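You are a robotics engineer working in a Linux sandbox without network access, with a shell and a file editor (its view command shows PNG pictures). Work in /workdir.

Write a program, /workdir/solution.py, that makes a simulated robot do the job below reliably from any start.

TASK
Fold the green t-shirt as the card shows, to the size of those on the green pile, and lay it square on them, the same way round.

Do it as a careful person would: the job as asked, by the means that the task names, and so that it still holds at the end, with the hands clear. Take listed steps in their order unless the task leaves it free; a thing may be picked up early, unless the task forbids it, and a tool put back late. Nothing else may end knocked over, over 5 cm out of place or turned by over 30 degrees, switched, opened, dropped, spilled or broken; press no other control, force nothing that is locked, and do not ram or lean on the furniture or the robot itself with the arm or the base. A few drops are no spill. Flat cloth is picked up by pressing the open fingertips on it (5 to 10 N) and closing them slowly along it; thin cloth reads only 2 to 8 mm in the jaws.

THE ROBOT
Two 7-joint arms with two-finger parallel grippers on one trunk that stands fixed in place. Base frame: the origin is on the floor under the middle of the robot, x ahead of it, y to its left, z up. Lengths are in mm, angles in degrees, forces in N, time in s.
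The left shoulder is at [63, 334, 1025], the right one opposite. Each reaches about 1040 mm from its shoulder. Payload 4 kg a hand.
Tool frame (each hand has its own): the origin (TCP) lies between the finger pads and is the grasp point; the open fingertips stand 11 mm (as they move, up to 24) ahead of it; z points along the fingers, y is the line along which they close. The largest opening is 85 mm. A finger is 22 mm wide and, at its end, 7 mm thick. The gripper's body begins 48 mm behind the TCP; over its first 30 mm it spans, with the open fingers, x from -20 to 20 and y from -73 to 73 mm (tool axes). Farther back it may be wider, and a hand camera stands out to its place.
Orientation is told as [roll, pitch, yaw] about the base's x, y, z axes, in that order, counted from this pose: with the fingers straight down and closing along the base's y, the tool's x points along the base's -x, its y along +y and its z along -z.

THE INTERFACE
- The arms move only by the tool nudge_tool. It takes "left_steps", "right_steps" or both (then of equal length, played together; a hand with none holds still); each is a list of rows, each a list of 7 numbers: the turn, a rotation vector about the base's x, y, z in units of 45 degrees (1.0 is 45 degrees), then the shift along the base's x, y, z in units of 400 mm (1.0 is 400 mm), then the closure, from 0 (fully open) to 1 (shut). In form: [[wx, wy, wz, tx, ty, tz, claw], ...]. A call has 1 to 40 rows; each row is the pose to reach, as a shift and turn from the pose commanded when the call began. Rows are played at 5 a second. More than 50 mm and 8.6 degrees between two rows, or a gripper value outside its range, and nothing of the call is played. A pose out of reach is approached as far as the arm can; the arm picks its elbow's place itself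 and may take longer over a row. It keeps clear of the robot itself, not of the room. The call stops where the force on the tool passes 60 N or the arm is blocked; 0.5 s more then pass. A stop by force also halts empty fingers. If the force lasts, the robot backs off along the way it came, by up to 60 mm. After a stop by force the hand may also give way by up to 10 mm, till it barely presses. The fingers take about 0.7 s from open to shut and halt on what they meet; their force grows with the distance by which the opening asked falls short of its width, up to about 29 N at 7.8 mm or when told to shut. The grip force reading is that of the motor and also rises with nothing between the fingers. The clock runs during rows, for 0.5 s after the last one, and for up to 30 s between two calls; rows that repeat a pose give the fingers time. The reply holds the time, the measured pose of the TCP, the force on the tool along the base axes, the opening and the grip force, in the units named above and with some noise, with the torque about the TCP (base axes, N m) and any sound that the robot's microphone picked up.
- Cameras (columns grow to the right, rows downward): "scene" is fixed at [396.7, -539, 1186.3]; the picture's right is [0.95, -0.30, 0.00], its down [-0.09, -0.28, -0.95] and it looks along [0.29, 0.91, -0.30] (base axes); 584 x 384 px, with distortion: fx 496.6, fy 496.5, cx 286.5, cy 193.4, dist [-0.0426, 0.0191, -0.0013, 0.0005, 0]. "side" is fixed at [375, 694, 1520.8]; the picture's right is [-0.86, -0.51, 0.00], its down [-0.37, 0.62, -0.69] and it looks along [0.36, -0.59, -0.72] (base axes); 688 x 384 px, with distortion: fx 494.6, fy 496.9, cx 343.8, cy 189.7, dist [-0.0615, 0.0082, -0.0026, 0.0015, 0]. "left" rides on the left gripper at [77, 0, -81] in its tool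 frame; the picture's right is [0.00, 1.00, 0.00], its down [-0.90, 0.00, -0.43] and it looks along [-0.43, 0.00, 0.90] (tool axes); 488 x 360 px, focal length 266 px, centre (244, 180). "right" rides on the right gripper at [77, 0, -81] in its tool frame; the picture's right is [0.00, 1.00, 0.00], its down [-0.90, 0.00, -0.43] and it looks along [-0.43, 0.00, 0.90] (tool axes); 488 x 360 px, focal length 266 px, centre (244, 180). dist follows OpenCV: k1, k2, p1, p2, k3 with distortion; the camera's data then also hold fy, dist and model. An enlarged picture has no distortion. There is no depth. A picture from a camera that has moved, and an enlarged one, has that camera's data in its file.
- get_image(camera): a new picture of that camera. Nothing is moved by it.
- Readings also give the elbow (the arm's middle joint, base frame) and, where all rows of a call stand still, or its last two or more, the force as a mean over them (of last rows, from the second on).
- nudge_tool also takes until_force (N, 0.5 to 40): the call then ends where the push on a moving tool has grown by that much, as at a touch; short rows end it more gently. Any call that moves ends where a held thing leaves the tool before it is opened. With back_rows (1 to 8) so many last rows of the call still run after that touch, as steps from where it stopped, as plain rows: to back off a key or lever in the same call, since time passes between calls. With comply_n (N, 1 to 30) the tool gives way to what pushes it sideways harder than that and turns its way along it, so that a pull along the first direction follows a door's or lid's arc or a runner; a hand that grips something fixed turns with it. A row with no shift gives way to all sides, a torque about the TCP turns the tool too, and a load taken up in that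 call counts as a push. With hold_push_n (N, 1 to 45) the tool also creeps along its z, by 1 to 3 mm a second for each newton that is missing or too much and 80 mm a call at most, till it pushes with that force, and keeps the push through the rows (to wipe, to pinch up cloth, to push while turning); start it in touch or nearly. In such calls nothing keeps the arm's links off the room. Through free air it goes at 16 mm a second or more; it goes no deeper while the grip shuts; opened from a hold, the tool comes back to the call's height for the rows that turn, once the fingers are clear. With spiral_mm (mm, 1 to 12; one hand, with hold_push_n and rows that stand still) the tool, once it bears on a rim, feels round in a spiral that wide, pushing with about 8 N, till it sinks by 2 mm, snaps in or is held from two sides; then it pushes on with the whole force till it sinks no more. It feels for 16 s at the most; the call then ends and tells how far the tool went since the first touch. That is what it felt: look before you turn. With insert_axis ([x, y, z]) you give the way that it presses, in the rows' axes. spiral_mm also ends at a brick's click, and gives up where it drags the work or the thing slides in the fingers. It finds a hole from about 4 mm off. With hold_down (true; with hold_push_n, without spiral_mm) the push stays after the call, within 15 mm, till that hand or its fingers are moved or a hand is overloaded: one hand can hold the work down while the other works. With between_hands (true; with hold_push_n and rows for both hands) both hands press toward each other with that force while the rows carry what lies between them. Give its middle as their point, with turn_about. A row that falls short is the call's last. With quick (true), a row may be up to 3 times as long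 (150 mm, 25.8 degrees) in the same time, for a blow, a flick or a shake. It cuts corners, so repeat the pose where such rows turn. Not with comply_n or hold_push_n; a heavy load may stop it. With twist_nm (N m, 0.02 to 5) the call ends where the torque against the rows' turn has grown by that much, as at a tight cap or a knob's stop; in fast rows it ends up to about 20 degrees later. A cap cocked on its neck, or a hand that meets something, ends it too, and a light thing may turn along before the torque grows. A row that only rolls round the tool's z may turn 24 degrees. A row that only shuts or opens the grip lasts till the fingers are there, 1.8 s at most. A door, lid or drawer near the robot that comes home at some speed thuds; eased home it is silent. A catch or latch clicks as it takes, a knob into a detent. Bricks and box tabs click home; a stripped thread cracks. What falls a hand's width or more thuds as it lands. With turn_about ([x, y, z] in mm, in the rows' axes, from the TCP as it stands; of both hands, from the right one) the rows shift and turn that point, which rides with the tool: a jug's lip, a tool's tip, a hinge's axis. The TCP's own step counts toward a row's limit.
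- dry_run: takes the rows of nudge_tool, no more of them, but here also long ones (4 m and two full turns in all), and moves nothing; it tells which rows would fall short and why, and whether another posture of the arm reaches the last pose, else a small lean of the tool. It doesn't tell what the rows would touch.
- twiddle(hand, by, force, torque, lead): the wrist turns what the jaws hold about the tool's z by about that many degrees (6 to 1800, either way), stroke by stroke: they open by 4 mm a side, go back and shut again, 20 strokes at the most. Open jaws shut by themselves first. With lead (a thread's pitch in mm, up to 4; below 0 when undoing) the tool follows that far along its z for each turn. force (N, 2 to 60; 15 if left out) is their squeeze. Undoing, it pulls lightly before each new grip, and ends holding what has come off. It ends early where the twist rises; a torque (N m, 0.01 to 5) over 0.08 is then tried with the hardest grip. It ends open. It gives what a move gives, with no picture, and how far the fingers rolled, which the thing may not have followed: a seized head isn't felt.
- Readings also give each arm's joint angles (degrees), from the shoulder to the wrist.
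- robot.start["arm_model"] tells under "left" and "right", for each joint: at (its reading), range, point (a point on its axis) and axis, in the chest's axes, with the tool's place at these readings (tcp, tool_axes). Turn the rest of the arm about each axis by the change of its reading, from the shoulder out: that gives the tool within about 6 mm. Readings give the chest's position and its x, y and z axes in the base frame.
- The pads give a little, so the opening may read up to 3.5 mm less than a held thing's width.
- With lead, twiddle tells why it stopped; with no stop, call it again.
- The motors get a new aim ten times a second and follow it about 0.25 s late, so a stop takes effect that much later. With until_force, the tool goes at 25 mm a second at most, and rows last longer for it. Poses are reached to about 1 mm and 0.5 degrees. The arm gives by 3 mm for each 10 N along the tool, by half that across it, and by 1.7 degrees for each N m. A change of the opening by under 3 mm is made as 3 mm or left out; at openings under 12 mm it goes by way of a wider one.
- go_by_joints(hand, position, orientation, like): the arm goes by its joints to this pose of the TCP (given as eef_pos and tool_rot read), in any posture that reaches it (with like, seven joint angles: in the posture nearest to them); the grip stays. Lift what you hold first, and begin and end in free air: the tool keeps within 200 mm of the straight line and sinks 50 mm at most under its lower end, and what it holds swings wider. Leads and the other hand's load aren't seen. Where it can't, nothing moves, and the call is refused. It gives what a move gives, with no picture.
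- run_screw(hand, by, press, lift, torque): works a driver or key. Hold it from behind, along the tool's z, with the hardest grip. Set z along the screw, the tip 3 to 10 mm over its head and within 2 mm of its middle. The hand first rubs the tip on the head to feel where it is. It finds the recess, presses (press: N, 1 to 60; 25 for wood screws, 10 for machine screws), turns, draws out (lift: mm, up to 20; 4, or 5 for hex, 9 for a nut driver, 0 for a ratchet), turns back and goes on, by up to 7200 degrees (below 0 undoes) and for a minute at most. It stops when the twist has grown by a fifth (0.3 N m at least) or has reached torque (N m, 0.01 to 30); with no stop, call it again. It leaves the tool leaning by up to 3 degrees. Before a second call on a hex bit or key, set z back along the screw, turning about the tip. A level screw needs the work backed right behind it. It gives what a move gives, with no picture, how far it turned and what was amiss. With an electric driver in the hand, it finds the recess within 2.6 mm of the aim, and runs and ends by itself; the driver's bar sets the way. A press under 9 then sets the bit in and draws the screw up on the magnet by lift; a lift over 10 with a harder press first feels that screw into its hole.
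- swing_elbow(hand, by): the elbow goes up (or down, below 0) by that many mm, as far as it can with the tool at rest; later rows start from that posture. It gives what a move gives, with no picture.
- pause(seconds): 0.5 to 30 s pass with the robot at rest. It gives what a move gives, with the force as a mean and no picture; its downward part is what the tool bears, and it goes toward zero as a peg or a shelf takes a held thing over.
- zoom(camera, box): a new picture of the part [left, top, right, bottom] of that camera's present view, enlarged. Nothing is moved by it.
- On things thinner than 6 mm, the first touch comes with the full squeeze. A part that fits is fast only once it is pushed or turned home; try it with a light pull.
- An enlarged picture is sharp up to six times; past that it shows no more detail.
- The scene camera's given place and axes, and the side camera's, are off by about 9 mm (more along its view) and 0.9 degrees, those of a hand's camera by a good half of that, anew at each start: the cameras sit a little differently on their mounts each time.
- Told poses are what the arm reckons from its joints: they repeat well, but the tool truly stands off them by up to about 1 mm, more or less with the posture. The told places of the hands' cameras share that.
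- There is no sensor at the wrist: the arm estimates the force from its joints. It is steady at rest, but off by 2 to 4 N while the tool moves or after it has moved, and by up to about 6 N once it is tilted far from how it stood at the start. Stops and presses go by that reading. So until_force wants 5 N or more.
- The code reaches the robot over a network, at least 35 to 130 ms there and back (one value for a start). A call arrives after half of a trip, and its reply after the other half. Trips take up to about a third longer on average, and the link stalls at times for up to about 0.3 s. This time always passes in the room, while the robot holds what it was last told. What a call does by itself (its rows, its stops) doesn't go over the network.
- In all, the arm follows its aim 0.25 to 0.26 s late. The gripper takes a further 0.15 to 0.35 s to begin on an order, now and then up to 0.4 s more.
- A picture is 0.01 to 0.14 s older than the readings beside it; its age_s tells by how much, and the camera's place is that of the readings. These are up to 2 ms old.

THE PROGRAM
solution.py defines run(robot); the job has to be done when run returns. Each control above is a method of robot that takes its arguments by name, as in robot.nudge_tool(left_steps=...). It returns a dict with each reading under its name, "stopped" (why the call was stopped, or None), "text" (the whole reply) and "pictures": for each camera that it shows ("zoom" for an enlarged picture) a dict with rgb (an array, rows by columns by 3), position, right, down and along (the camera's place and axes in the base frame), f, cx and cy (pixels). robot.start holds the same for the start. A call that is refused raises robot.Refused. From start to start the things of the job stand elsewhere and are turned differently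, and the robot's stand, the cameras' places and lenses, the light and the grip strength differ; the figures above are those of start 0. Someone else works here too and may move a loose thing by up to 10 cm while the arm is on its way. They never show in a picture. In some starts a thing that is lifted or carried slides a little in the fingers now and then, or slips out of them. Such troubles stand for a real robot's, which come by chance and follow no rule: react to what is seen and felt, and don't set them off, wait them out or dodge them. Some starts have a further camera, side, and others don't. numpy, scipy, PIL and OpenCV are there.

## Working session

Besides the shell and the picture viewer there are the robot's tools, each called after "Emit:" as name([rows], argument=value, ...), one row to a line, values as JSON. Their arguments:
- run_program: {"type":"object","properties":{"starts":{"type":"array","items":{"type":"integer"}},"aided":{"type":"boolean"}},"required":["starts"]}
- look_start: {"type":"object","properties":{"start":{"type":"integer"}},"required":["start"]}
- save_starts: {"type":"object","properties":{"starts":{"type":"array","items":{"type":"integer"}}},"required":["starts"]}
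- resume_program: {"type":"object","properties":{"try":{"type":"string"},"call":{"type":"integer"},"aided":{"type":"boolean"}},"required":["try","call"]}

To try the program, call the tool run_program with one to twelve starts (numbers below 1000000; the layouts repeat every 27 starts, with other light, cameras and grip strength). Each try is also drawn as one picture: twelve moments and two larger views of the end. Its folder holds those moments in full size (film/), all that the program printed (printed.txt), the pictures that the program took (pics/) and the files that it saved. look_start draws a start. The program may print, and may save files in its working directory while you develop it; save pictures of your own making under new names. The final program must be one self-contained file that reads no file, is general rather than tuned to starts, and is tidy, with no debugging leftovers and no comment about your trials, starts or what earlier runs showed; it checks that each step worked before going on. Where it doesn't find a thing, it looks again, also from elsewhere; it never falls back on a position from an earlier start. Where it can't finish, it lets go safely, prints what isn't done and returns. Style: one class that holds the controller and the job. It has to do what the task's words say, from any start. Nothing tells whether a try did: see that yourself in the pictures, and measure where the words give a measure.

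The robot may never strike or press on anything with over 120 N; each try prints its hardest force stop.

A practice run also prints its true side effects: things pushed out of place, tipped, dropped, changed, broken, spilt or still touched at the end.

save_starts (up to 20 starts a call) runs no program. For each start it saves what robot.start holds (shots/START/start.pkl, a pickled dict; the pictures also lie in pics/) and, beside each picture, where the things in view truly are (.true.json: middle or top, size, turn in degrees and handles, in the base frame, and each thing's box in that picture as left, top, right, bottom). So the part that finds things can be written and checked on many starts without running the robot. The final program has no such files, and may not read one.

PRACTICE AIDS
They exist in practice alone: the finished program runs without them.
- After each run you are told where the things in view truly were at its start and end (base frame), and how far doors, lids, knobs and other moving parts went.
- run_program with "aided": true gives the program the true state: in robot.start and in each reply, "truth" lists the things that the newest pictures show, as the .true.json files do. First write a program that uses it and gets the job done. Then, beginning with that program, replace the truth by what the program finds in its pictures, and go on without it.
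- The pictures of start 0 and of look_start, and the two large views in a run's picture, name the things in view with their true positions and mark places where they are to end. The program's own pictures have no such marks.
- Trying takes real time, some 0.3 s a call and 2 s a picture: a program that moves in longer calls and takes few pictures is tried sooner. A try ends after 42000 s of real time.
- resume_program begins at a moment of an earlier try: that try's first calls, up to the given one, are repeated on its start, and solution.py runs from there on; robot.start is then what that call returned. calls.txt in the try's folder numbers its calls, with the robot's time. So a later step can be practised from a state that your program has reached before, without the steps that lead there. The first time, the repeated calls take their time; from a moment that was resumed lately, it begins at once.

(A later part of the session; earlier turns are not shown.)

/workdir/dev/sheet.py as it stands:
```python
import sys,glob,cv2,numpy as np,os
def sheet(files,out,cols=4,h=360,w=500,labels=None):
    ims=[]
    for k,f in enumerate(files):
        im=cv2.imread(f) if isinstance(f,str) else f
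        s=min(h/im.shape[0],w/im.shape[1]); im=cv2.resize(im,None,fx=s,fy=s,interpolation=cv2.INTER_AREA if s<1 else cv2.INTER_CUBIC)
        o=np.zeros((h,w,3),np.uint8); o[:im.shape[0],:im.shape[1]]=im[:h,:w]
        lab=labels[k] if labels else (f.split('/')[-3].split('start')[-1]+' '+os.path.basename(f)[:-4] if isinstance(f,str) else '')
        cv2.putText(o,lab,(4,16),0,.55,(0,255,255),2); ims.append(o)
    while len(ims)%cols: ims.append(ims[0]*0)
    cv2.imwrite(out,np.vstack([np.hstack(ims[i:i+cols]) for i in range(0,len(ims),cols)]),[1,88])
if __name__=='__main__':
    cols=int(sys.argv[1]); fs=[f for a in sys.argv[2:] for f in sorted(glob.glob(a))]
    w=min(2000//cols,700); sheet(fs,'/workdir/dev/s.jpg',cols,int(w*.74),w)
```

View /workdir/dev/a.jpg

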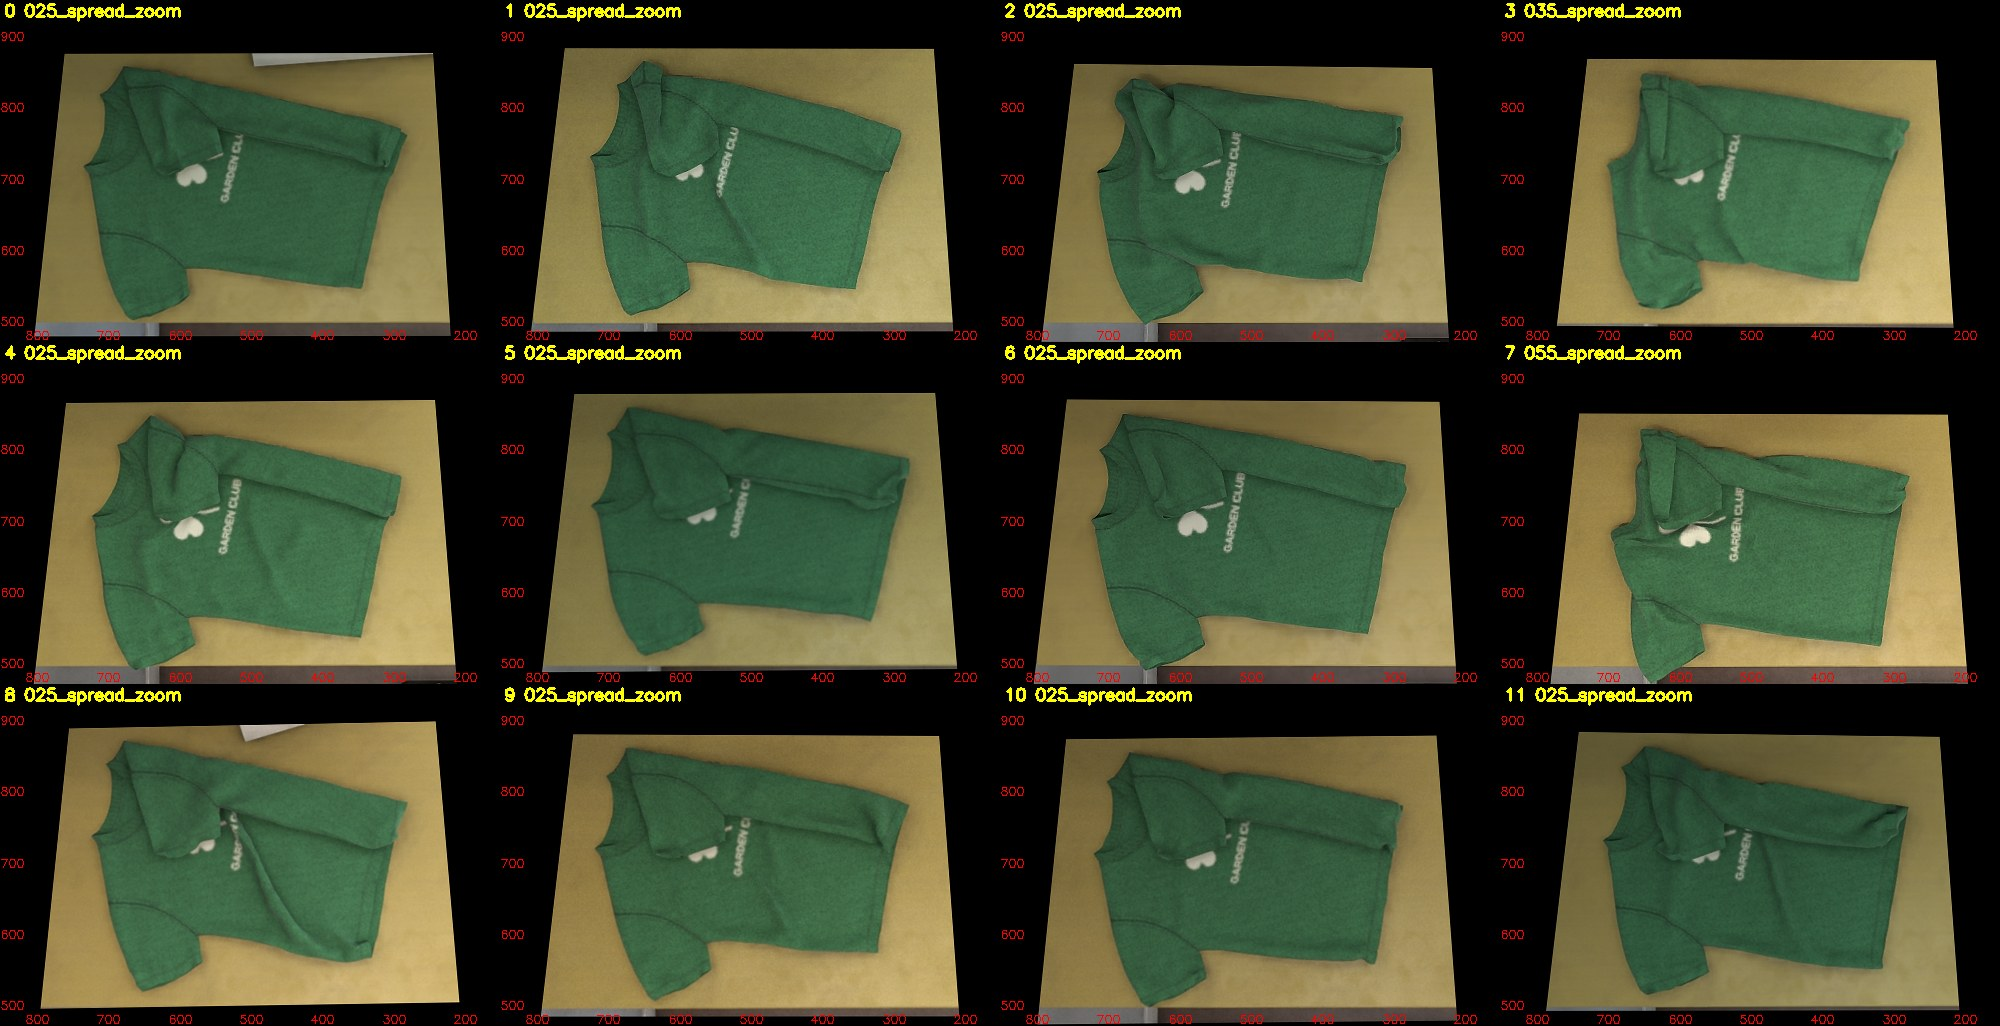

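View /workdir/dev/b.jpg

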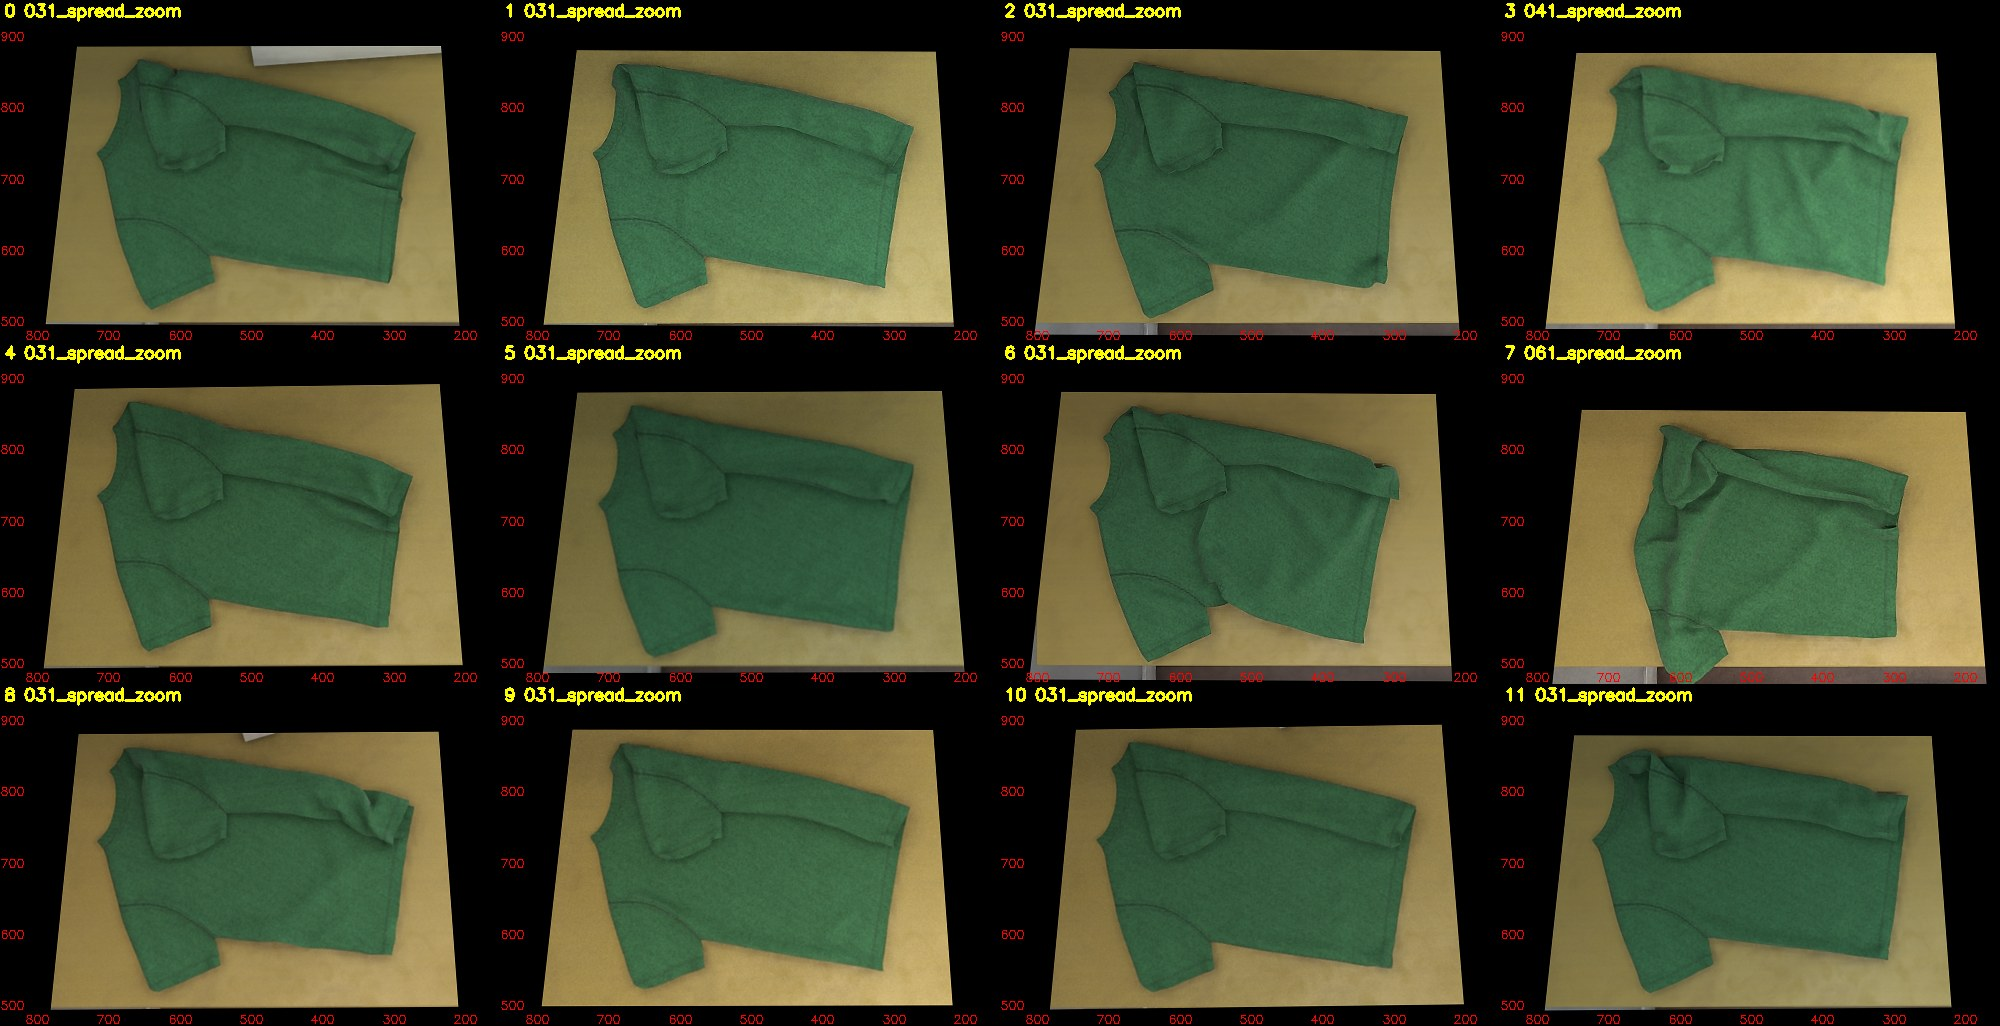

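```bash
cd /workdir; python3 dev/st.py 012 side_zoom -1 4 570 920 220 780; cp dev/s.jpg dev/a.jpg; python3 dev/st.py 012 hem_zoom -1 4 500 850 80 480; cp dev/s.jpg dev/b.jpg; for k in 0 1 2 3 4 5 6 8 9 10 11; do echo == $k; grep -E "box|fold|FINAL" runs/012_start$k/log.txt | cut -c1-330 | tail -9; done
```

```text
== 0
  side {'neck': np.float64(0.91), 'sleeve': np.float64(0.89), 'side': np.float64(0.96), 'hem': np.float64(0.62)} [783.5, 698.4] -100.3 fold (array([93.84266824, 75.46781219]), np.float64(9.12644502409428))
== fold_side
  box {'middle': [745.6, 487.9], 'width': 170.5, 'length': 425.0, 'out': 10.1} 78.1 0.97
== fold_hem
  box {'middle': [665.1, -127.8], 'width': 179.8, 'length': 218.7, 'out': 2.6} 6.0 0.95
  box {'middle': [702.9, 271.7], 'width': 168.9, 'length': 233.7, 'out': 4.6} 81.4 0.92
  box {'middle': [664.9, -127.9], 'width': 179.7, 'length': 218.6, 'out': 2.5} 5.9 0.95
FINAL {'centre': [644.0, -139.0, 797.0], 'top_z': 821.0, 'own_corners': [[714.0, -98.0, 788.0], [708.0, -199.0, 794.0], [670.0, -85.0, 791.0], [701.0, -186.0, 807.0]], 'lies_open': 0.29, 'neck': [769.0, -165.0, 783.0]} [{'name': 'folded green t-shirt', 'centre': [664.0, -128.0, 771.0], 'size': [189.0, 229.0, 21.0], 'yaw': -84.0,
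  box {'middle': [664.8, -136.0], 'width': 191.0, 'length': 241.3, 'out': 6.4} 1.8 0.92
== 1
  side {'neck': np.float64(0.92), 'sleeve': np.float64(0.89), 'side': np.float64(0.96), 'hem': np.float64(0.58)} [784.5, 703.8] -101.2 fold (array([90.22648216, 84.44608515]), np.float64(6.955444414064203))
== fold_side
  box {'middle': [736.0, 498.9], 'width': 177.9, 'length': 426.8, 'out': 7.7} 78.6 0.97
== fold_hem
  box {'middle': [646.6, -69.1], 'width': 181.0, 'length': 220.8, 'out': 2.1} 6.7 0.94
  box {'middle': [686.4, 274.6], 'width': 182.2, 'length': 221.1, 'out': 7.0} 82.5 0.93
  box {'middle': [646.8, -68.8], 'width': 180.6, 'length': 220.3, 'out': 2.3} 6.8 0.95
FINAL {'centre': [636.0, -79.0, 794.0], 'top_z': 815.0, 'own_corners': [[713.0, -1.0, 784.0], [725.0, -147.0, 791.0], [656.0, -45.0, 787.0], [713.0, -90.0, 802.0]], 'lies_open': 0.29, 'neck': [751.0, -113.0, 783.0]} [{'name': 'folded green t-shirt', 'centre': [646.0, -72.0, 771.0], 'size': [189.0, 229.0, 21.0], 'yaw': -84.0, 'ti
  box {'middle': [653.2, -74.8], 'width': 198.4, 'length': 237.8, 'out': 10.7} 3.4 0.92
== 2
  side {'neck': np.float64(0.95), 'sleeve': np.float64(0.91), 'side': np.float64(0.94), 'hem': np.float64(0.85)} [768.4, 705.3] -99.3 fold (array([100.84383255,  91.46324518]), np.float64(3.0511159441146134))
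== fold_side
  box {'middle': [741.7, 500.2], 'width': 176.4, 'length': 417.1, 'out': 12.5} 79.9 0.97
== fold_hem
  box {'middle': [687.9, -126.1], 'width': 180.4, 'length': 220.0, 'out': 2.2} 15.6 0.95
  box {'middle': [702.0, 274.9], 'width': 175.4, 'length': 231.9, 'out': 4.7} 80.3 0.95
  box {'middle': [688.3, -126.0], 'width': 180.6, 'length': 221.3, 'out': 1.9} 15.7 0.94
FINAL {'centre': [674.0, -134.0, 796.0], 'top_z': 822.0, 'own_corners': [[704.0, -77.0, 792.0], [747.0, -167.0, 790.0], [687.0, -85.0, 802.0], [744.0, -154.0, 798.0]], 'lies_open': 0.3, 'neck': [801.0, -118.0, 783.0]} [{'name': 'folded green t-shirt', 'centre': [688.0, -126.0, 771.0], 'size': [189.0, 229.0, 21.0], 'yaw': -75.0, 
  box {'middle': [690.3, -130.7], 'width': 189.5, 'length': 245.9, 'out': 7.5} 13.0 0.95
== 3
  side {'neck': np.float64(0.95), 'sleeve': np.float64(0.93), 'side': np.float64(0.94), 'hem': np.float64(0.96)} [778.5, 701.9] -98.7 fold (array([88.96566508, 73.12003274]), np.float64(3.4907032693517266))
== fold_side
  box {'middle': [734.9, 498.8], 'width': 173.1, 'length': 419.8, 'out': 12.9} 79.1 0.97
== fold_hem
  box {'middle': [645.5, -110.4], 'width': 179.2, 'length': 218.6, 'out': 2.3} -6.0 0.94
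  box {'middle': [696.9, 269.5], 'width': 173.1, 'length': 232.1, 'out': 8.0} 81.1 0.95
  box {'middle': [645.4, -110.4], 'width': 178.9, 'length': 218.9, 'out': 2.2} -5.9 0.94
FINAL {'centre': [635.0, -115.0, 796.0], 'top_z': 819.0, 'own_corners': [[693.0, -65.0, 785.0], [689.0, -194.0, 783.0], [672.0, -83.0, 794.0], [696.0, -140.0, 795.0]], 'lies_open': 0.31, 'neck': [754.0, -156.0, 783.0]} [{'name': 'folded green t-shirt', 'centre': [647.0, -111.0, 771.0], 'size': [189.0, 229.0, 21.0], 'yaw': -96.0,
  box {'middle': [646.3, -117.7], 'width': 196.2, 'length': 239.5, 'out': 11.5} -9.9 0.95
== 4
  side {'neck': np.float64(0.95), 'sleeve': np.float64(0.92), 'side': np.float64(0.96), 'hem': np.float64(0.77)} [782.9, 699.4] -100.7 fold (array([90.09970897, 71.06918497]), np.float64(7.396045478678573))
== fold_side
  box {'middle': [734.8, 493.0], 'width': 179.7, 'length': 423.2, 'out': 12.7} 77.6 0.97
== fold_hem
  box {'middle': [657.0, -116.9], 'width': 178.8, 'length': 218.6, 'out': 2.2} -4.5 0.94
  box {'middle': [690.4, 271.7], 'width': 185.9, 'length': 216.4, 'out': 2.5} 79.4 0.95
  box {'middle': [657.1, -117.3], 'width': 178.8, 'length': 218.3, 'out': 2.1} -4.6 0.94
FINAL {'centre': [640.0, -112.0, 793.0], 'top_z': 816.0, 'own_corners': [[738.0, -87.0, 785.0], [733.0, -200.0, 789.0], [669.0, -74.0, 795.0], [688.0, -161.0, 799.0]], 'lies_open': 0.27, 'neck': [750.0, -122.0, 783.0]} [{'name': 'folded green t-shirt', 'centre': [658.0, -120.0, 771.0], 'size': [189.0, 229.0, 21.0], 'yaw': -95.0,
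  box {'middle': [651.1, -110.0], 'width': 187.5, 'length': 220.9, 'out': 9.5} -5.2 0.96
== 5
== fold_side
  box {'middle': [733.0, 493.4], 'width': 169.5, 'length': 427.6, 'out': 13.0} 77.8 0.98
== fold_hem
  box {'middle': [732.1, -86.8], 'width': 179.5, 'length': 219.3, 'out': 2.0} 13.7 0.94
  box {'middle': [689.5, 267.4], 'width': 178.2, 'length': 221.7, 'out': 6.9} 78.4 0.93
  box {'middle': [731.8, -86.8], 'width': 179.1, 'length': 219.0, 'out': 2.4} 13.5 0.94
  box {'middle': [741.9, 241.7], 'width': 60.5, 'length': 200.8, 'out': 27.5} 84.3 1.02
FINAL {'centre': [727.0, -97.0, 793.0], 'top_z': 815.0, 'own_corners': [[798.0, -17.0, 793.0], [832.0, -154.0, 794.0], [759.0, -51.0, 787.0], [798.0, -124.0, 799.0]], 'lies_open': 0.3, 'neck': [839.0, -118.0, 786.0]} [{'name': 'folded green t-shirt', 'centre': [734.0, -88.0, 771.0], 'size': [189.0, 229.0, 21.0], 'yaw': -77.0, 't
  box {'middle': [737.1, -91.7], 'width': 202.2, 'length': 231.4, 'out': 11.5} 13.1 0.91
== 6
  side {'neck': np.float64(0.94), 'sleeve': np.float64(0.9), 'side': np.float64(0.66), 'hem': np.float64(0.57)} [767.1, 711.8] -100.6 fold (array([104.63802065,  91.85138913]), np.float64(11.901435801735204))
== fold_side
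  box {'middle': [739.8, 508.0], 'width': 176.0, 'length': 416.6, 'out': 5.3} 77.6 0.96
== fold_hem
  box {'middle': [684.7, -104.4], 'width': 179.0, 'length': 218.0, 'out': 2.0} 8.7 0.95
  box {'middle': [677.2, 274.6], 'width': 175.1, 'length': 242.6, 'out': 6.6} 78.7 0.95
  box {'middle': [684.2, -104.1], 'width': 179.0, 'length': 218.4, 'out': 2.2} 8.7 0.94
FINAL {'centre': [671.0, -110.0, 796.0], 'top_z': 819.0, 'own_corners': [[705.0, -32.0, 786.0], [729.0, -164.0, 786.0], [711.0, -64.0, 785.0], [757.0, -109.0, 796.0]], 'lies_open': 0.32, 'neck': [807.0, -127.0, 783.0]} [{'name': 'folded green t-shirt', 'centre': [688.0, -105.0, 771.0], 'size': [189.0, 229.0, 21.0], 'yaw': -81.0,
  box {'middle': [686.1, -105.8], 'width': 191.6, 'length': 254.7, 'out': 7.1} 3.5 0.94
== 8
  side {'neck': np.float64(0.95), 'sleeve': np.float64(0.89), 'side': np.float64(0.95), 'hem': np.float64(0.69)} [780.7, 699.9] -97.8 fold (array([90.86040017, 72.74384909]), np.float64(6.570089094759538))
== fold_side
  box {'middle': [744.5, 492.3], 'width': 177.1, 'length': 425.1, 'out': 4.9} 80.5 0.97
== fold_hem
  box {'middle': [707.5, -81.8], 'width': 179.5, 'length': 219.4, 'out': 2.2} 22.2 0.94
  box {'middle': [713.1, 274.1], 'width': 179.5, 'length': 228.4, 'out': 5.2} 79.6 0.95
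  box {'middle': [707.1, -81.8], 'width': 179.5, 'length': 219.0, 'out': 2.2} 22.1 0.94
FINAL {'centre': [701.0, -90.0, 795.0], 'top_z': 818.0, 'own_corners': [[750.0, -18.0, 786.0], [798.0, -156.0, 780.0], [738.0, -51.0, 799.0], [766.0, -104.0, 800.0]], 'lies_open': 0.3, 'neck': [811.0, -45.0, 783.0]} [{'name': 'folded green t-shirt', 'centre': [707.0, -83.0, 771.0], 'size': [189.0, 229.0, 21.0], 'yaw': -68.0, 'ti
  box {'middle': [713.7, -85.5], 'width': 197.1, 'length': 237.5, 'out': 8.0} 18.8 0.94
== 9
  side {'neck': np.float64(0.94), 'sleeve': np.float64(0.88), 'side': np.float64(0.97), 'hem': np.float64(0.68)} [786.2, 706.4] -101.4 fold (array([88.60632728, 88.03159381]), np.float64(6.466193779183669))
== fold_side
  box {'middle': [741.1, 500.4], 'width': 170.1, 'length': 424.2, 'out': 7.6} 78.7 0.98
== fold_hem
  box {'middle': [682.7, -141.8], 'width': 179.9, 'length': 219.7, 'out': 2.3} 18.3 0.95
  box {'middle': [696.5, 272.8], 'width': 172.7, 'length': 222.8, 'out': 4.3} 81.2 0.94
  box {'middle': [683.9, -141.1], 'width': 180.4, 'length': 220.8, 'out': 2.3} 18.3 0.94
FINAL {'centre': [679.0, -153.0, 794.0], 'top_z': 815.0, 'own_corners': [[737.0, -90.0, 793.0], [775.0, -183.0, 785.0], [710.0, -103.0, 789.0], [730.0, -193.0, 809.0]], 'lies_open': 0.28, 'neck': [796.0, -143.0, 783.0]} [{'name': 'folded green t-shirt', 'centre': [683.0, -143.0, 771.0], 'size': [189.0, 229.0, 21.0], 'yaw': -72.0
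  box {'middle': [691.1, -146.5], 'width': 189.9, 'length': 233.0, 'out': 5.9} 14.7 0.93
== 10
  side {'neck': np.float64(0.93), 'sleeve': np.float64(0.85), 'side': np.float64(0.96), 'hem': np.float64(0.49)} [780.4, 699.1] -100.2 fold (array([96.18336311, 80.97121205]), np.float64(2.909331943854184))
== fold_side
  box {'middle': [745.2, 489.4], 'width': 174.7, 'length': 430.4, 'out': 15.0} 77.4 0.98
== fold_hem
  box {'middle': [713.5, -118.1], 'width': 179.3, 'length': 219.2, 'out': 2.4} -6.9 0.94
  box {'middle': [699.9, 268.9], 'width': 176.5, 'length': 223.5, 'out': 4.0} 78.9 0.93
  box {'middle': [713.7, -117.8], 'width': 179.5, 'length': 219.1, 'out': 2.4} -6.9 0.94
FINAL {'centre': [698.0, -117.0, 795.0], 'top_z': 822.0, 'own_corners': [[790.0, -80.0, 783.0], [780.0, -207.0, 793.0], [732.0, -79.0, 793.0], [748.0, -177.0, 801.0]], 'lies_open': 0.28, 'neck': [808.0, -163.0, 783.0]} [{'name': 'folded green t-shirt', 'centre': [714.0, -120.0, 771.0], 'size': [189.0, 229.0, 21.0], 'yaw': -97.0,
  box {'middle': [713.9, -118.6], 'width': 184.1, 'length': 236.4, 'out': 17.6} -9.4 0.95
== 11
  side {'neck': np.float64(0.92), 'sleeve': np.float64(0.9), 'side': np.float64(0.96), 'hem': np.float64(0.61)} [781.6, 705.7] -98.5 fold (array([86.5155423 , 80.09276573]), np.float64(8.08055227490307))
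== fold_side
  box {'middle': [738.7, 499.3], 'width': 174.9, 'length': 429.1, 'out': 4.1} 80.8 0.96
== fold_hem
  box {'middle': [659.9, -102.9], 'width': 180.8, 'length': 221.5, 'out': 2.4} 16.3 0.94
  box {'middle': [697.8, 278.0], 'width': 179.8, 'length': 230.5, 'out': 5.0} 85.2 0.91
  box {'middle': [659.9, -103.3], 'width': 180.7, 'length': 221.0, 'out': 2.0} 16.4 0.94
FINAL {'centre': [653.0, -115.0, 794.0], 'top_z': 819.0, 'own_corners': [[702.0, -11.0, 790.0], [756.0, -168.0, 787.0], [697.0, -78.0, 787.0], [723.0, -126.0, 799.0]], 'lies_open': 0.31, 'neck': [771.0, -103.0, 783.0]} [{'name': 'folded green t-shirt', 'centre': [660.0, -104.0, 771.0], 'size': [189.0, 229.0, 21.0], 'yaw': -74.0,
  box {'middle': [664.2, -110.9], 'width': 212.3, 'length': 233.1, 'out': 11.0} 14.6 0.93
```

View /workdir/dev/a.jpg

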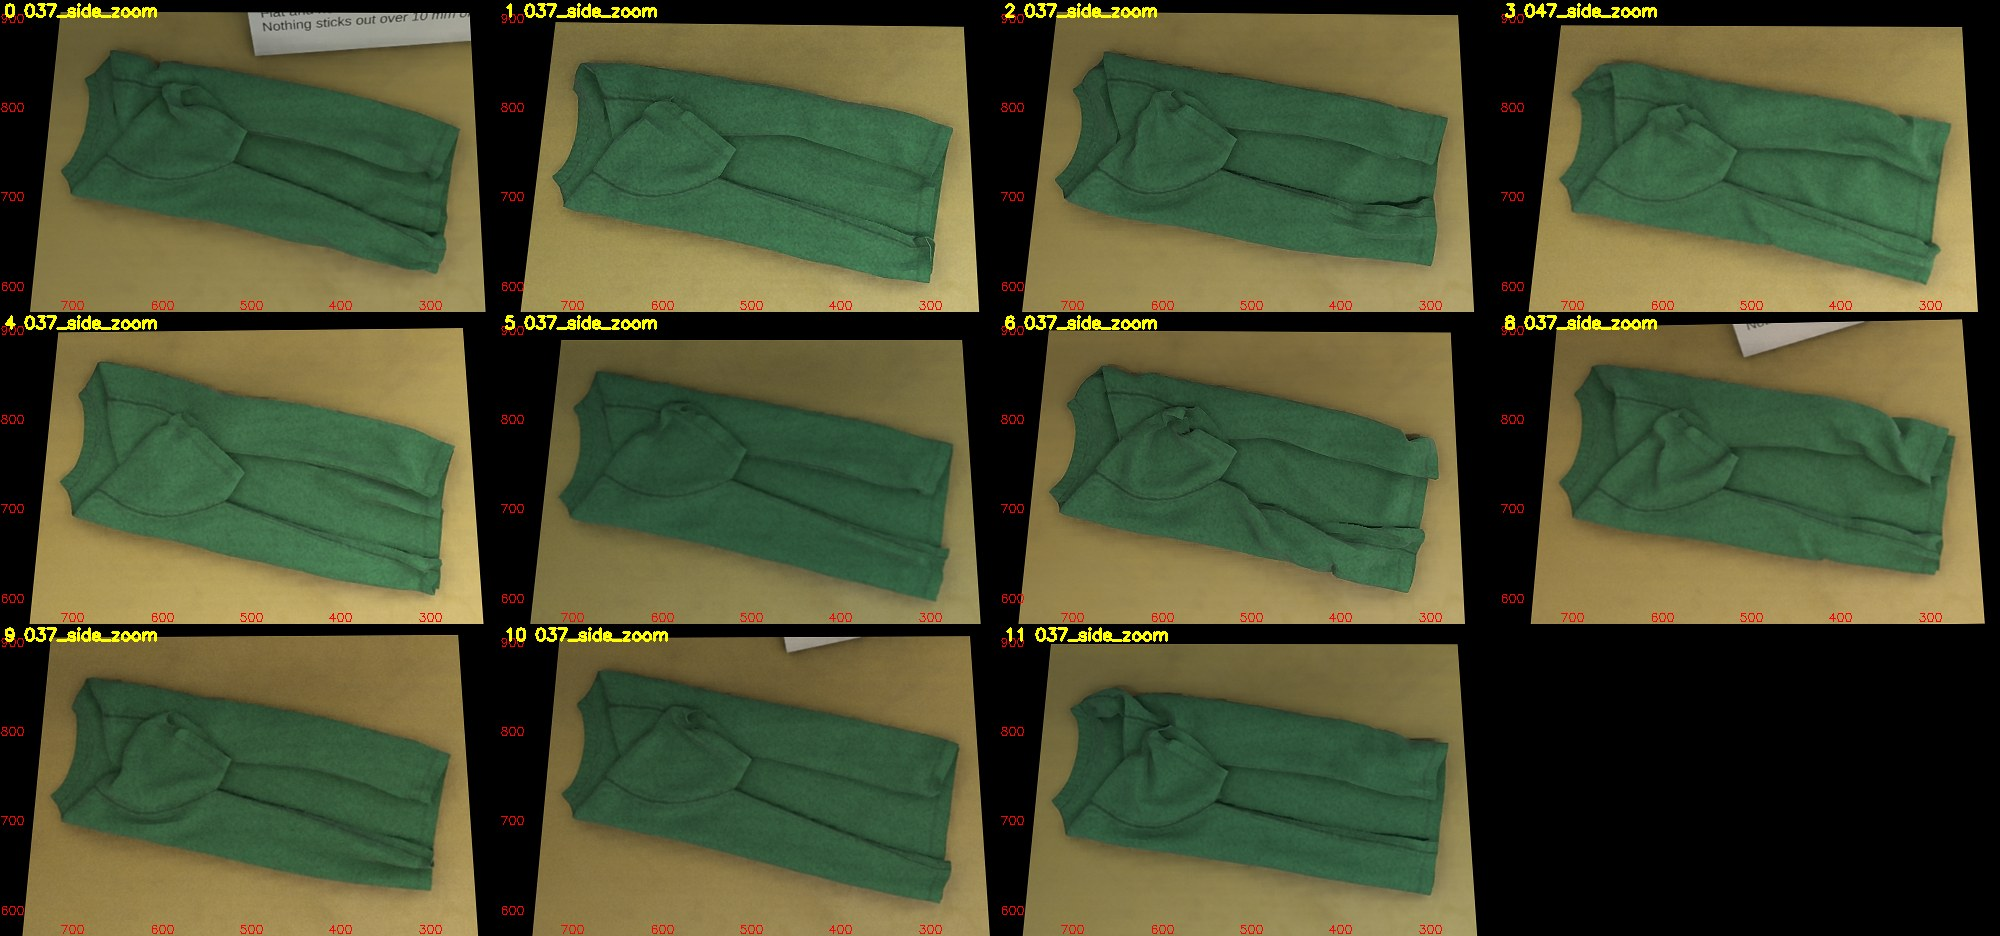

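View /workdir/dev/b.jpg

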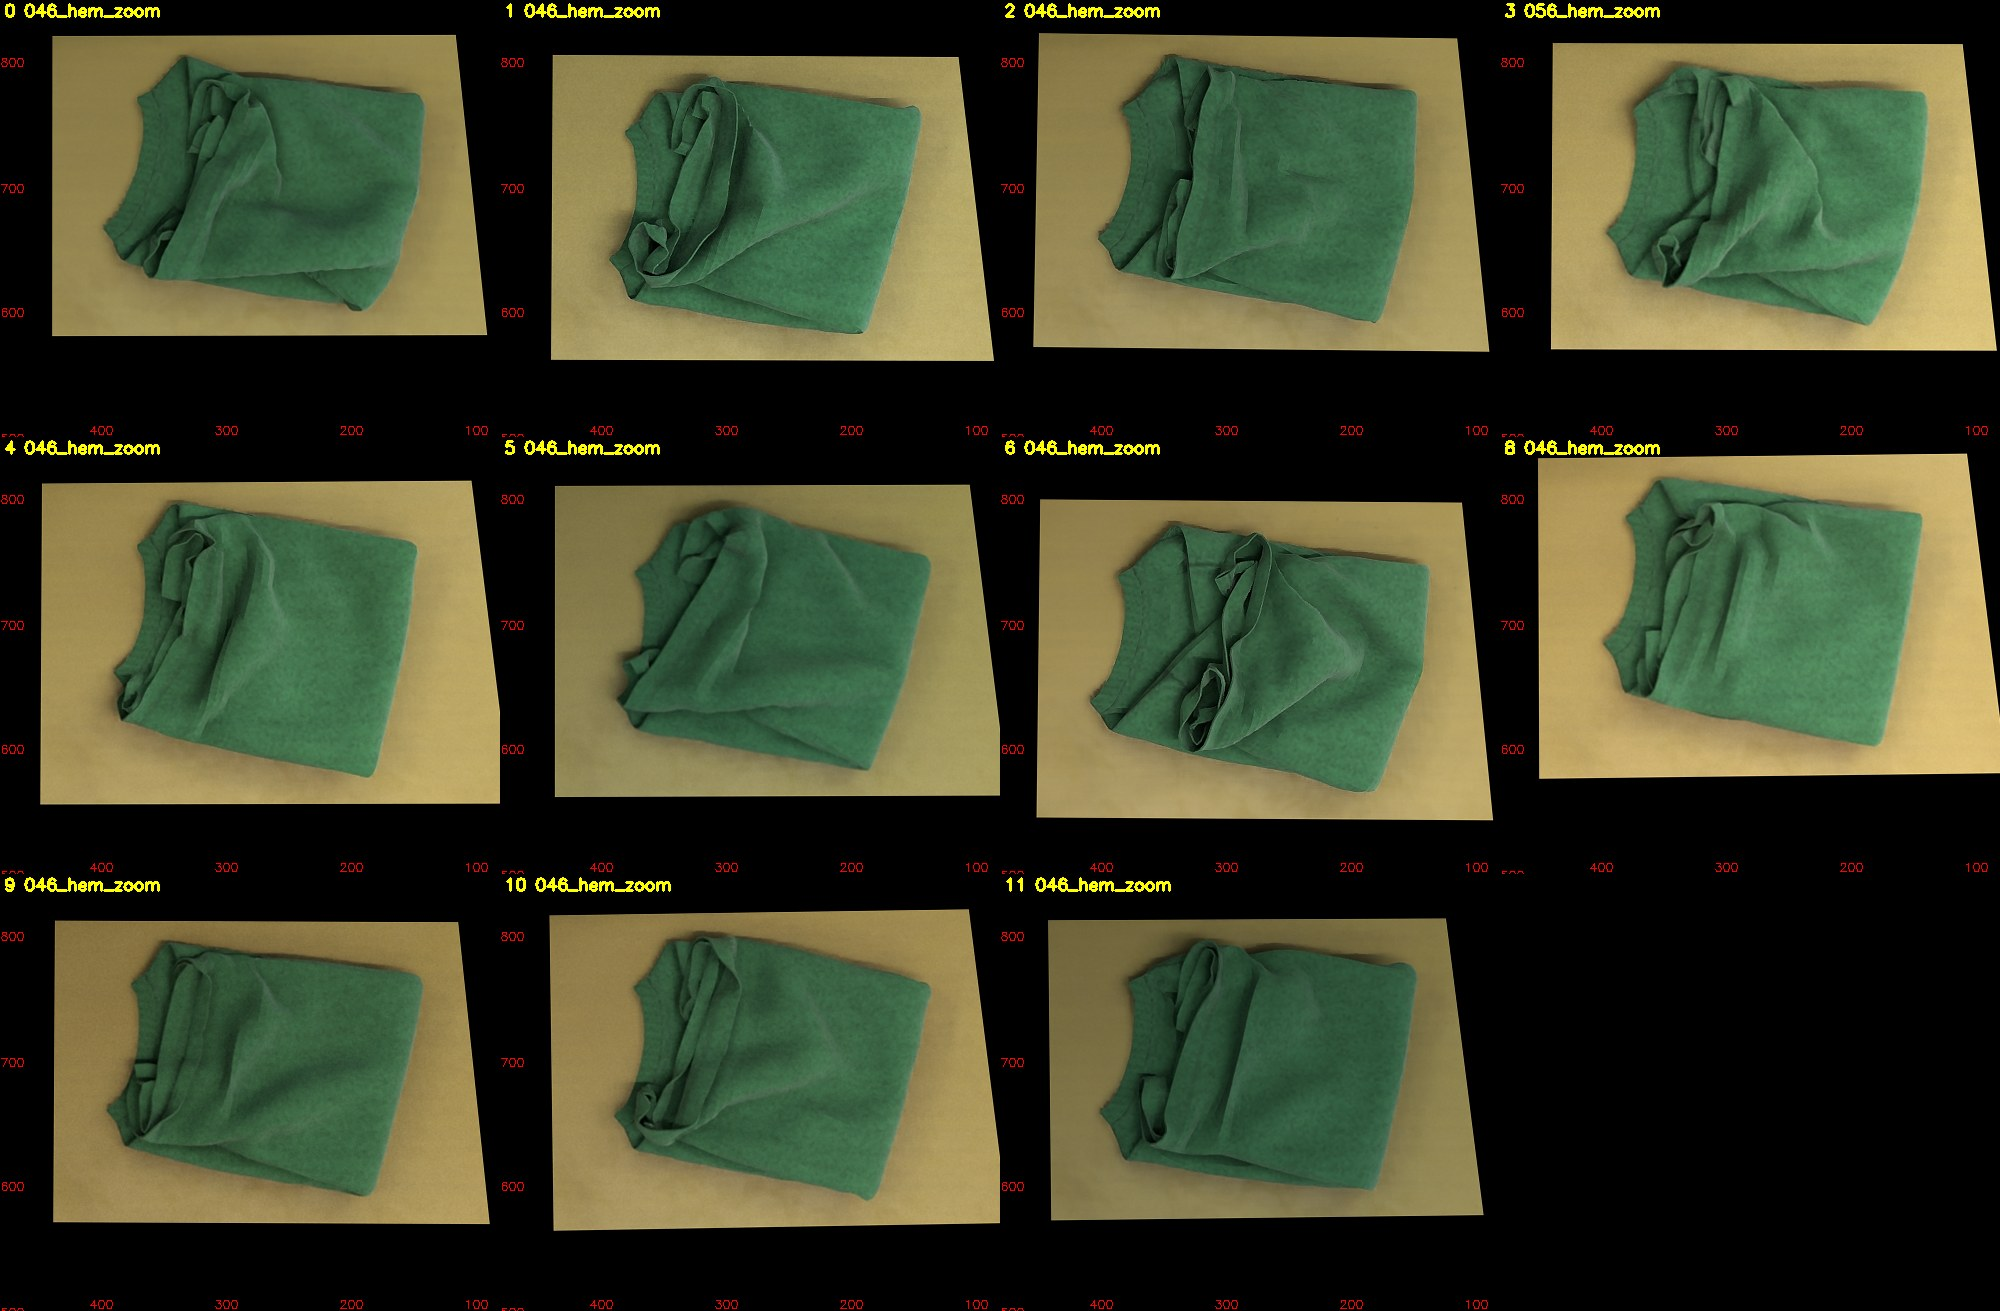

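```bash
cd /workdir; python3 dev/st.py 012 turn_zoom -1 4 pile; cp dev/s.jpg dev/a.jpg; python3 dev/st.py 012 turn_look -1 4 raw; cp dev/s.jpg dev/b.jpg; grep -n -A40 "== fold_hem" runs/012_start9/log.txt | cut -c1-260
```

```text
77:== fold_hem
78-  #84 t=183.0 real=3024 l:[626.8, -99.0, 338.8, -37.6, 19.5, -15.0] F[-0.9, -1.1, 0.2] o85.1 j7=4.0 r:[420.9, -430.3, 290.4, -0.2, 14.8, -0.2] F[-0.2, 0.7, 0.5] o85.1 j7=20.5 
79-  box {'middle': [682.7, -141.8], 'width': 179.9, 'length': 219.7, 'out': 2.3} 18.3 0.95
80-  pinch {'left': ([768.8, 291.8], 169), 'right': ([633.9, 311.0], 169)} (32,) {'thickness': 8, 'right_lean': 25}
81-  #86 t=187.7 real=3038 l:[768.8, 292.5, 28.6, -11.4, 2.1, -0.5] F[-0.5, -0.1, 0.6] o32.5 j7=13.4 r:[633.4, 312.1, 28.1, 8.6, 43.9, 6.7] F[-0.5, 1.1, -1.6] o32.5 j7=-62.7 
82-  #87 t=188.7 real=3057 l:[768.9, 291.5, 4.3, -11.4, 1.9, -0.3] F[-0.4, -2.2, 0.5] o32.5 j7=13.2 r:[634.5, 310.1, 3.8, 8.6, 43.3, 6.5] F[-1.2, -0.8, -0.5] o32.5 j7=-63.2 
83-  #88 t=197.4 real=3383 l:[770.6, 292.7, 3.5, -11.2, 2.2, -0.3] F[-0.6, 0.6, 6.1] o8.1 j7=13.2 r:[642.1, 313.8, 2.4, 8.5, 43.7, 6.7] F[-1.5, -1.1, 6.1] o4.5 j7=-63.3 
84-  #91 t=204.4 real=3693 l:[746.7, 186.7, 149.6, -11.5, 4.5, -1.2] F[-0.4, -1.8, 2.4] o4.5 j7=-13.7 r:[615.3, 215.5, 154.5, -5.4, 24.4, 3.5] F[-0.6, 0.1, -0.5] o4.5 j7=-53.2 
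85-  glance {'centre': [689.0, 226.0, 778.0], 'top_z': 911.0, 'own_corners': [[686.0, 209.0, 899.0], [639.0, 201.0, 909.0], [748.0, 267.0, 761.0], [647.0, 290.0, 758.0]], 'lies_open': 0.29, 'neck': [710.0, 369.0, 742.0]}
86-  #94 t=206.3 real=3780 l:[770.9, 297.9, 21.6, -11.2, 1.6, 0.3] F[-1.8, -2.3, 1.0] o4.5 j7=-5.0 r:[638.3, 333.5, 21.0, -31.1, 34.1, 14.9] F[-0.1, 0.8, 1.5] o4.5 j7=-88.7 
87-  #97 t=208.9 real=3883 l:[774.1, 318.6, 78.7, -11.2, 0.9, 0.4] F[-1.4, -2.5, -0.4] o32.5 j7=0.7 r:[641.6, 351.3, 79.3, -31.6, 34.2, 14.4] F[-1.0, -1.0, 1.0] o32.5 j7=-89.3 
88-  #98 t=214.5 real=3898 l:[610.2, 429.3, 440.5, -0.1, 15.3, -0.2] F[-1.0, -1.0, 0.3] o85.1 j7=-6.3 r:[420.4, -430.0, 289.3, -0.1, 14.8, -0.0] F[-0.5, -0.8, -1.0] o85.1 j7=21.2 
89-SURVEY 45 hem 35991 0 {'centre': [696.0, 259.0, 752.0], 'top_z': 781.0, 'own_corners': [[713.0, 346.0, 748.0], [693.0, 373.0, 745.0], [749.0, 266.0, 757.0], [645.0, 290.0, 752.0]], 'lies_open': 0.26, 'neck': [710.0, 369.0, 742.0]}
90-  box {'middle': [696.5, 272.8], 'width': 172.7, 'length': 222.8, 'out': 4.3} 81.2 0.94
91-== turn_over
92-  #101 t=218.1 real=3910 l:[626.6, -99.9, 340.0, -37.6, 19.8, -15.1] F[-0.5, -0.3, -0.2] o85.1 j7=-17.6 r:[420.1, -430.3, 290.4, 0.4, 14.8, 0.1] F[-0.3, -0.4, -0.3] o85.1 j7=21.8 
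93-  box {'middle': [683.9, -141.1], 'width': 180.4, 'length': 220.8, 'out': 2.3} 18.3 0.94
94-  pinch {'left': ([750.0, 164.6], 171), 'right': ([614.7, 197.1], 171)} (44,) {'thickness': 22, 'right_lean': 25}
95-  #103 t=223.8 real=3928 l:[750.6, 165.2, 41.7, -8.6, 2.1, -0.3] F[-1.1, -1.4, 0.1] o44.0 j7=-23.8 r:[614.9, 197.5, 41.3, -9.1, 25.0, -3.7] F[0.3, 0.0, -1.6] o44.0 j7=-62.4 
96-  #104 t=225.1 real=3959 l:[750.1, 164.3, 11.2, -8.7, 2.1, -0.4] F[0.0, -2.3, 0.6] o44.0 j7=-24.8 r:[614.6, 196.7, 11.4, -8.7, 24.5, -3.9] F[-0.1, -0.2, -0.2] o44.0 j7=-62.5 
97-  #105 t=229.7 real=4206 l:[751.5, 165.8, 7.6, -8.7, 2.3, -0.1] F[-0.8, 0.3, 6.8] o8.7 j7=-24.7 r:[621.2, 198.0, 7.4, -8.8, 24.8, -3.4] F[-1.0, -0.1, 6.7] o7.3 j7=-62.4 
98-  #108 t=235.9 real=4412 l:[806.9, -30.9, 264.2, 107.9, 38.9, 2.1] F[-0.4, -0.9, -0.4] o8.1 j7=-161.6 r:[837.8, -161.2, 261.8, 108.2, 21.3, 32.6] F[0.1, -1.3, -0.7] o6.4 j7=97.4 
99-  glance {'centre': [827.0, -100.0, 927.0], 'top_z': 1031.0, 'own_corners': [[792.0, -64.0, 838.0], [827.0, -137.0, 823.0], [804.0, -64.0, 902.0], [848.0, -139.0, 885.0]], 'lies_open': 0.08, 'neck': [844.0, -101.0, 807.0]}
100-  #111 t=240.2 real=4588 l:[587.4, -102.9, 49.0, 105.3, 23.1, 10.0] F[1.7, 0.1, 5.6] o8.4 j7=-175.3 r:[617.1, -234.0, 47.5, 108.8, 16.0, 31.6] F[3.9, 1.3, 7.6] o7.3 j7=97.7 
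101-  #114 t=242.7 real=4646 l:[565.1, -110.9, 102.6, 105.3, 22.6, 10.1] F[-1.9, -2.2, 2.5] o44.5 j7=-168.2 r:[595.3, -240.8, 102.5, 108.5, 15.3, 31.4] F[0.5, -0.5, 1.1] o44.5 j7=96.8 
102-  #115 t=248.0 real=4658 l:[628.7, -97.2, 341.1, -37.5, 19.8, -15.1] F[-0.3, -0.7, -0.1] o82.9 j7=-11.0 r:[420.2, -430.9, 290.0, 0.2, 15.3, -0.1] F[-0.4, 0.3, -1.0] o85.1 j7=22.3 
103-FINAL {'centre': [679.0, -153.0, 794.0], 'top_z': 815.0, 'own_corners': [[737.0, -90.0, 793.0], [775.0, -183.0, 785.0], [710.0, -103.0, 789.0], [730.0, -193.0, 809.0]], 'lies_open': 0.28, 'neck': [796.0, -143.0, 783.0]} [{'name': 'folded green t-shirt', 'c
104-  box {'middle': [691.1, -146.5], 'width': 189.9, 'length': 233.0, 'out': 5.9} 14.7 0.93
105-  #118 t=253.2 real=4672 l:[384.3, -81.4, 149.2, -9.6, 83.8, -14.5] F[-0.3, -0.3, -1.0] o82.9 j7=-175.4 r:[420.6, -429.9, 290.2, 0.2, 14.8, -0.0] F[-0.7, 0.9, -0.4] o85.1 j7=21.6 
```

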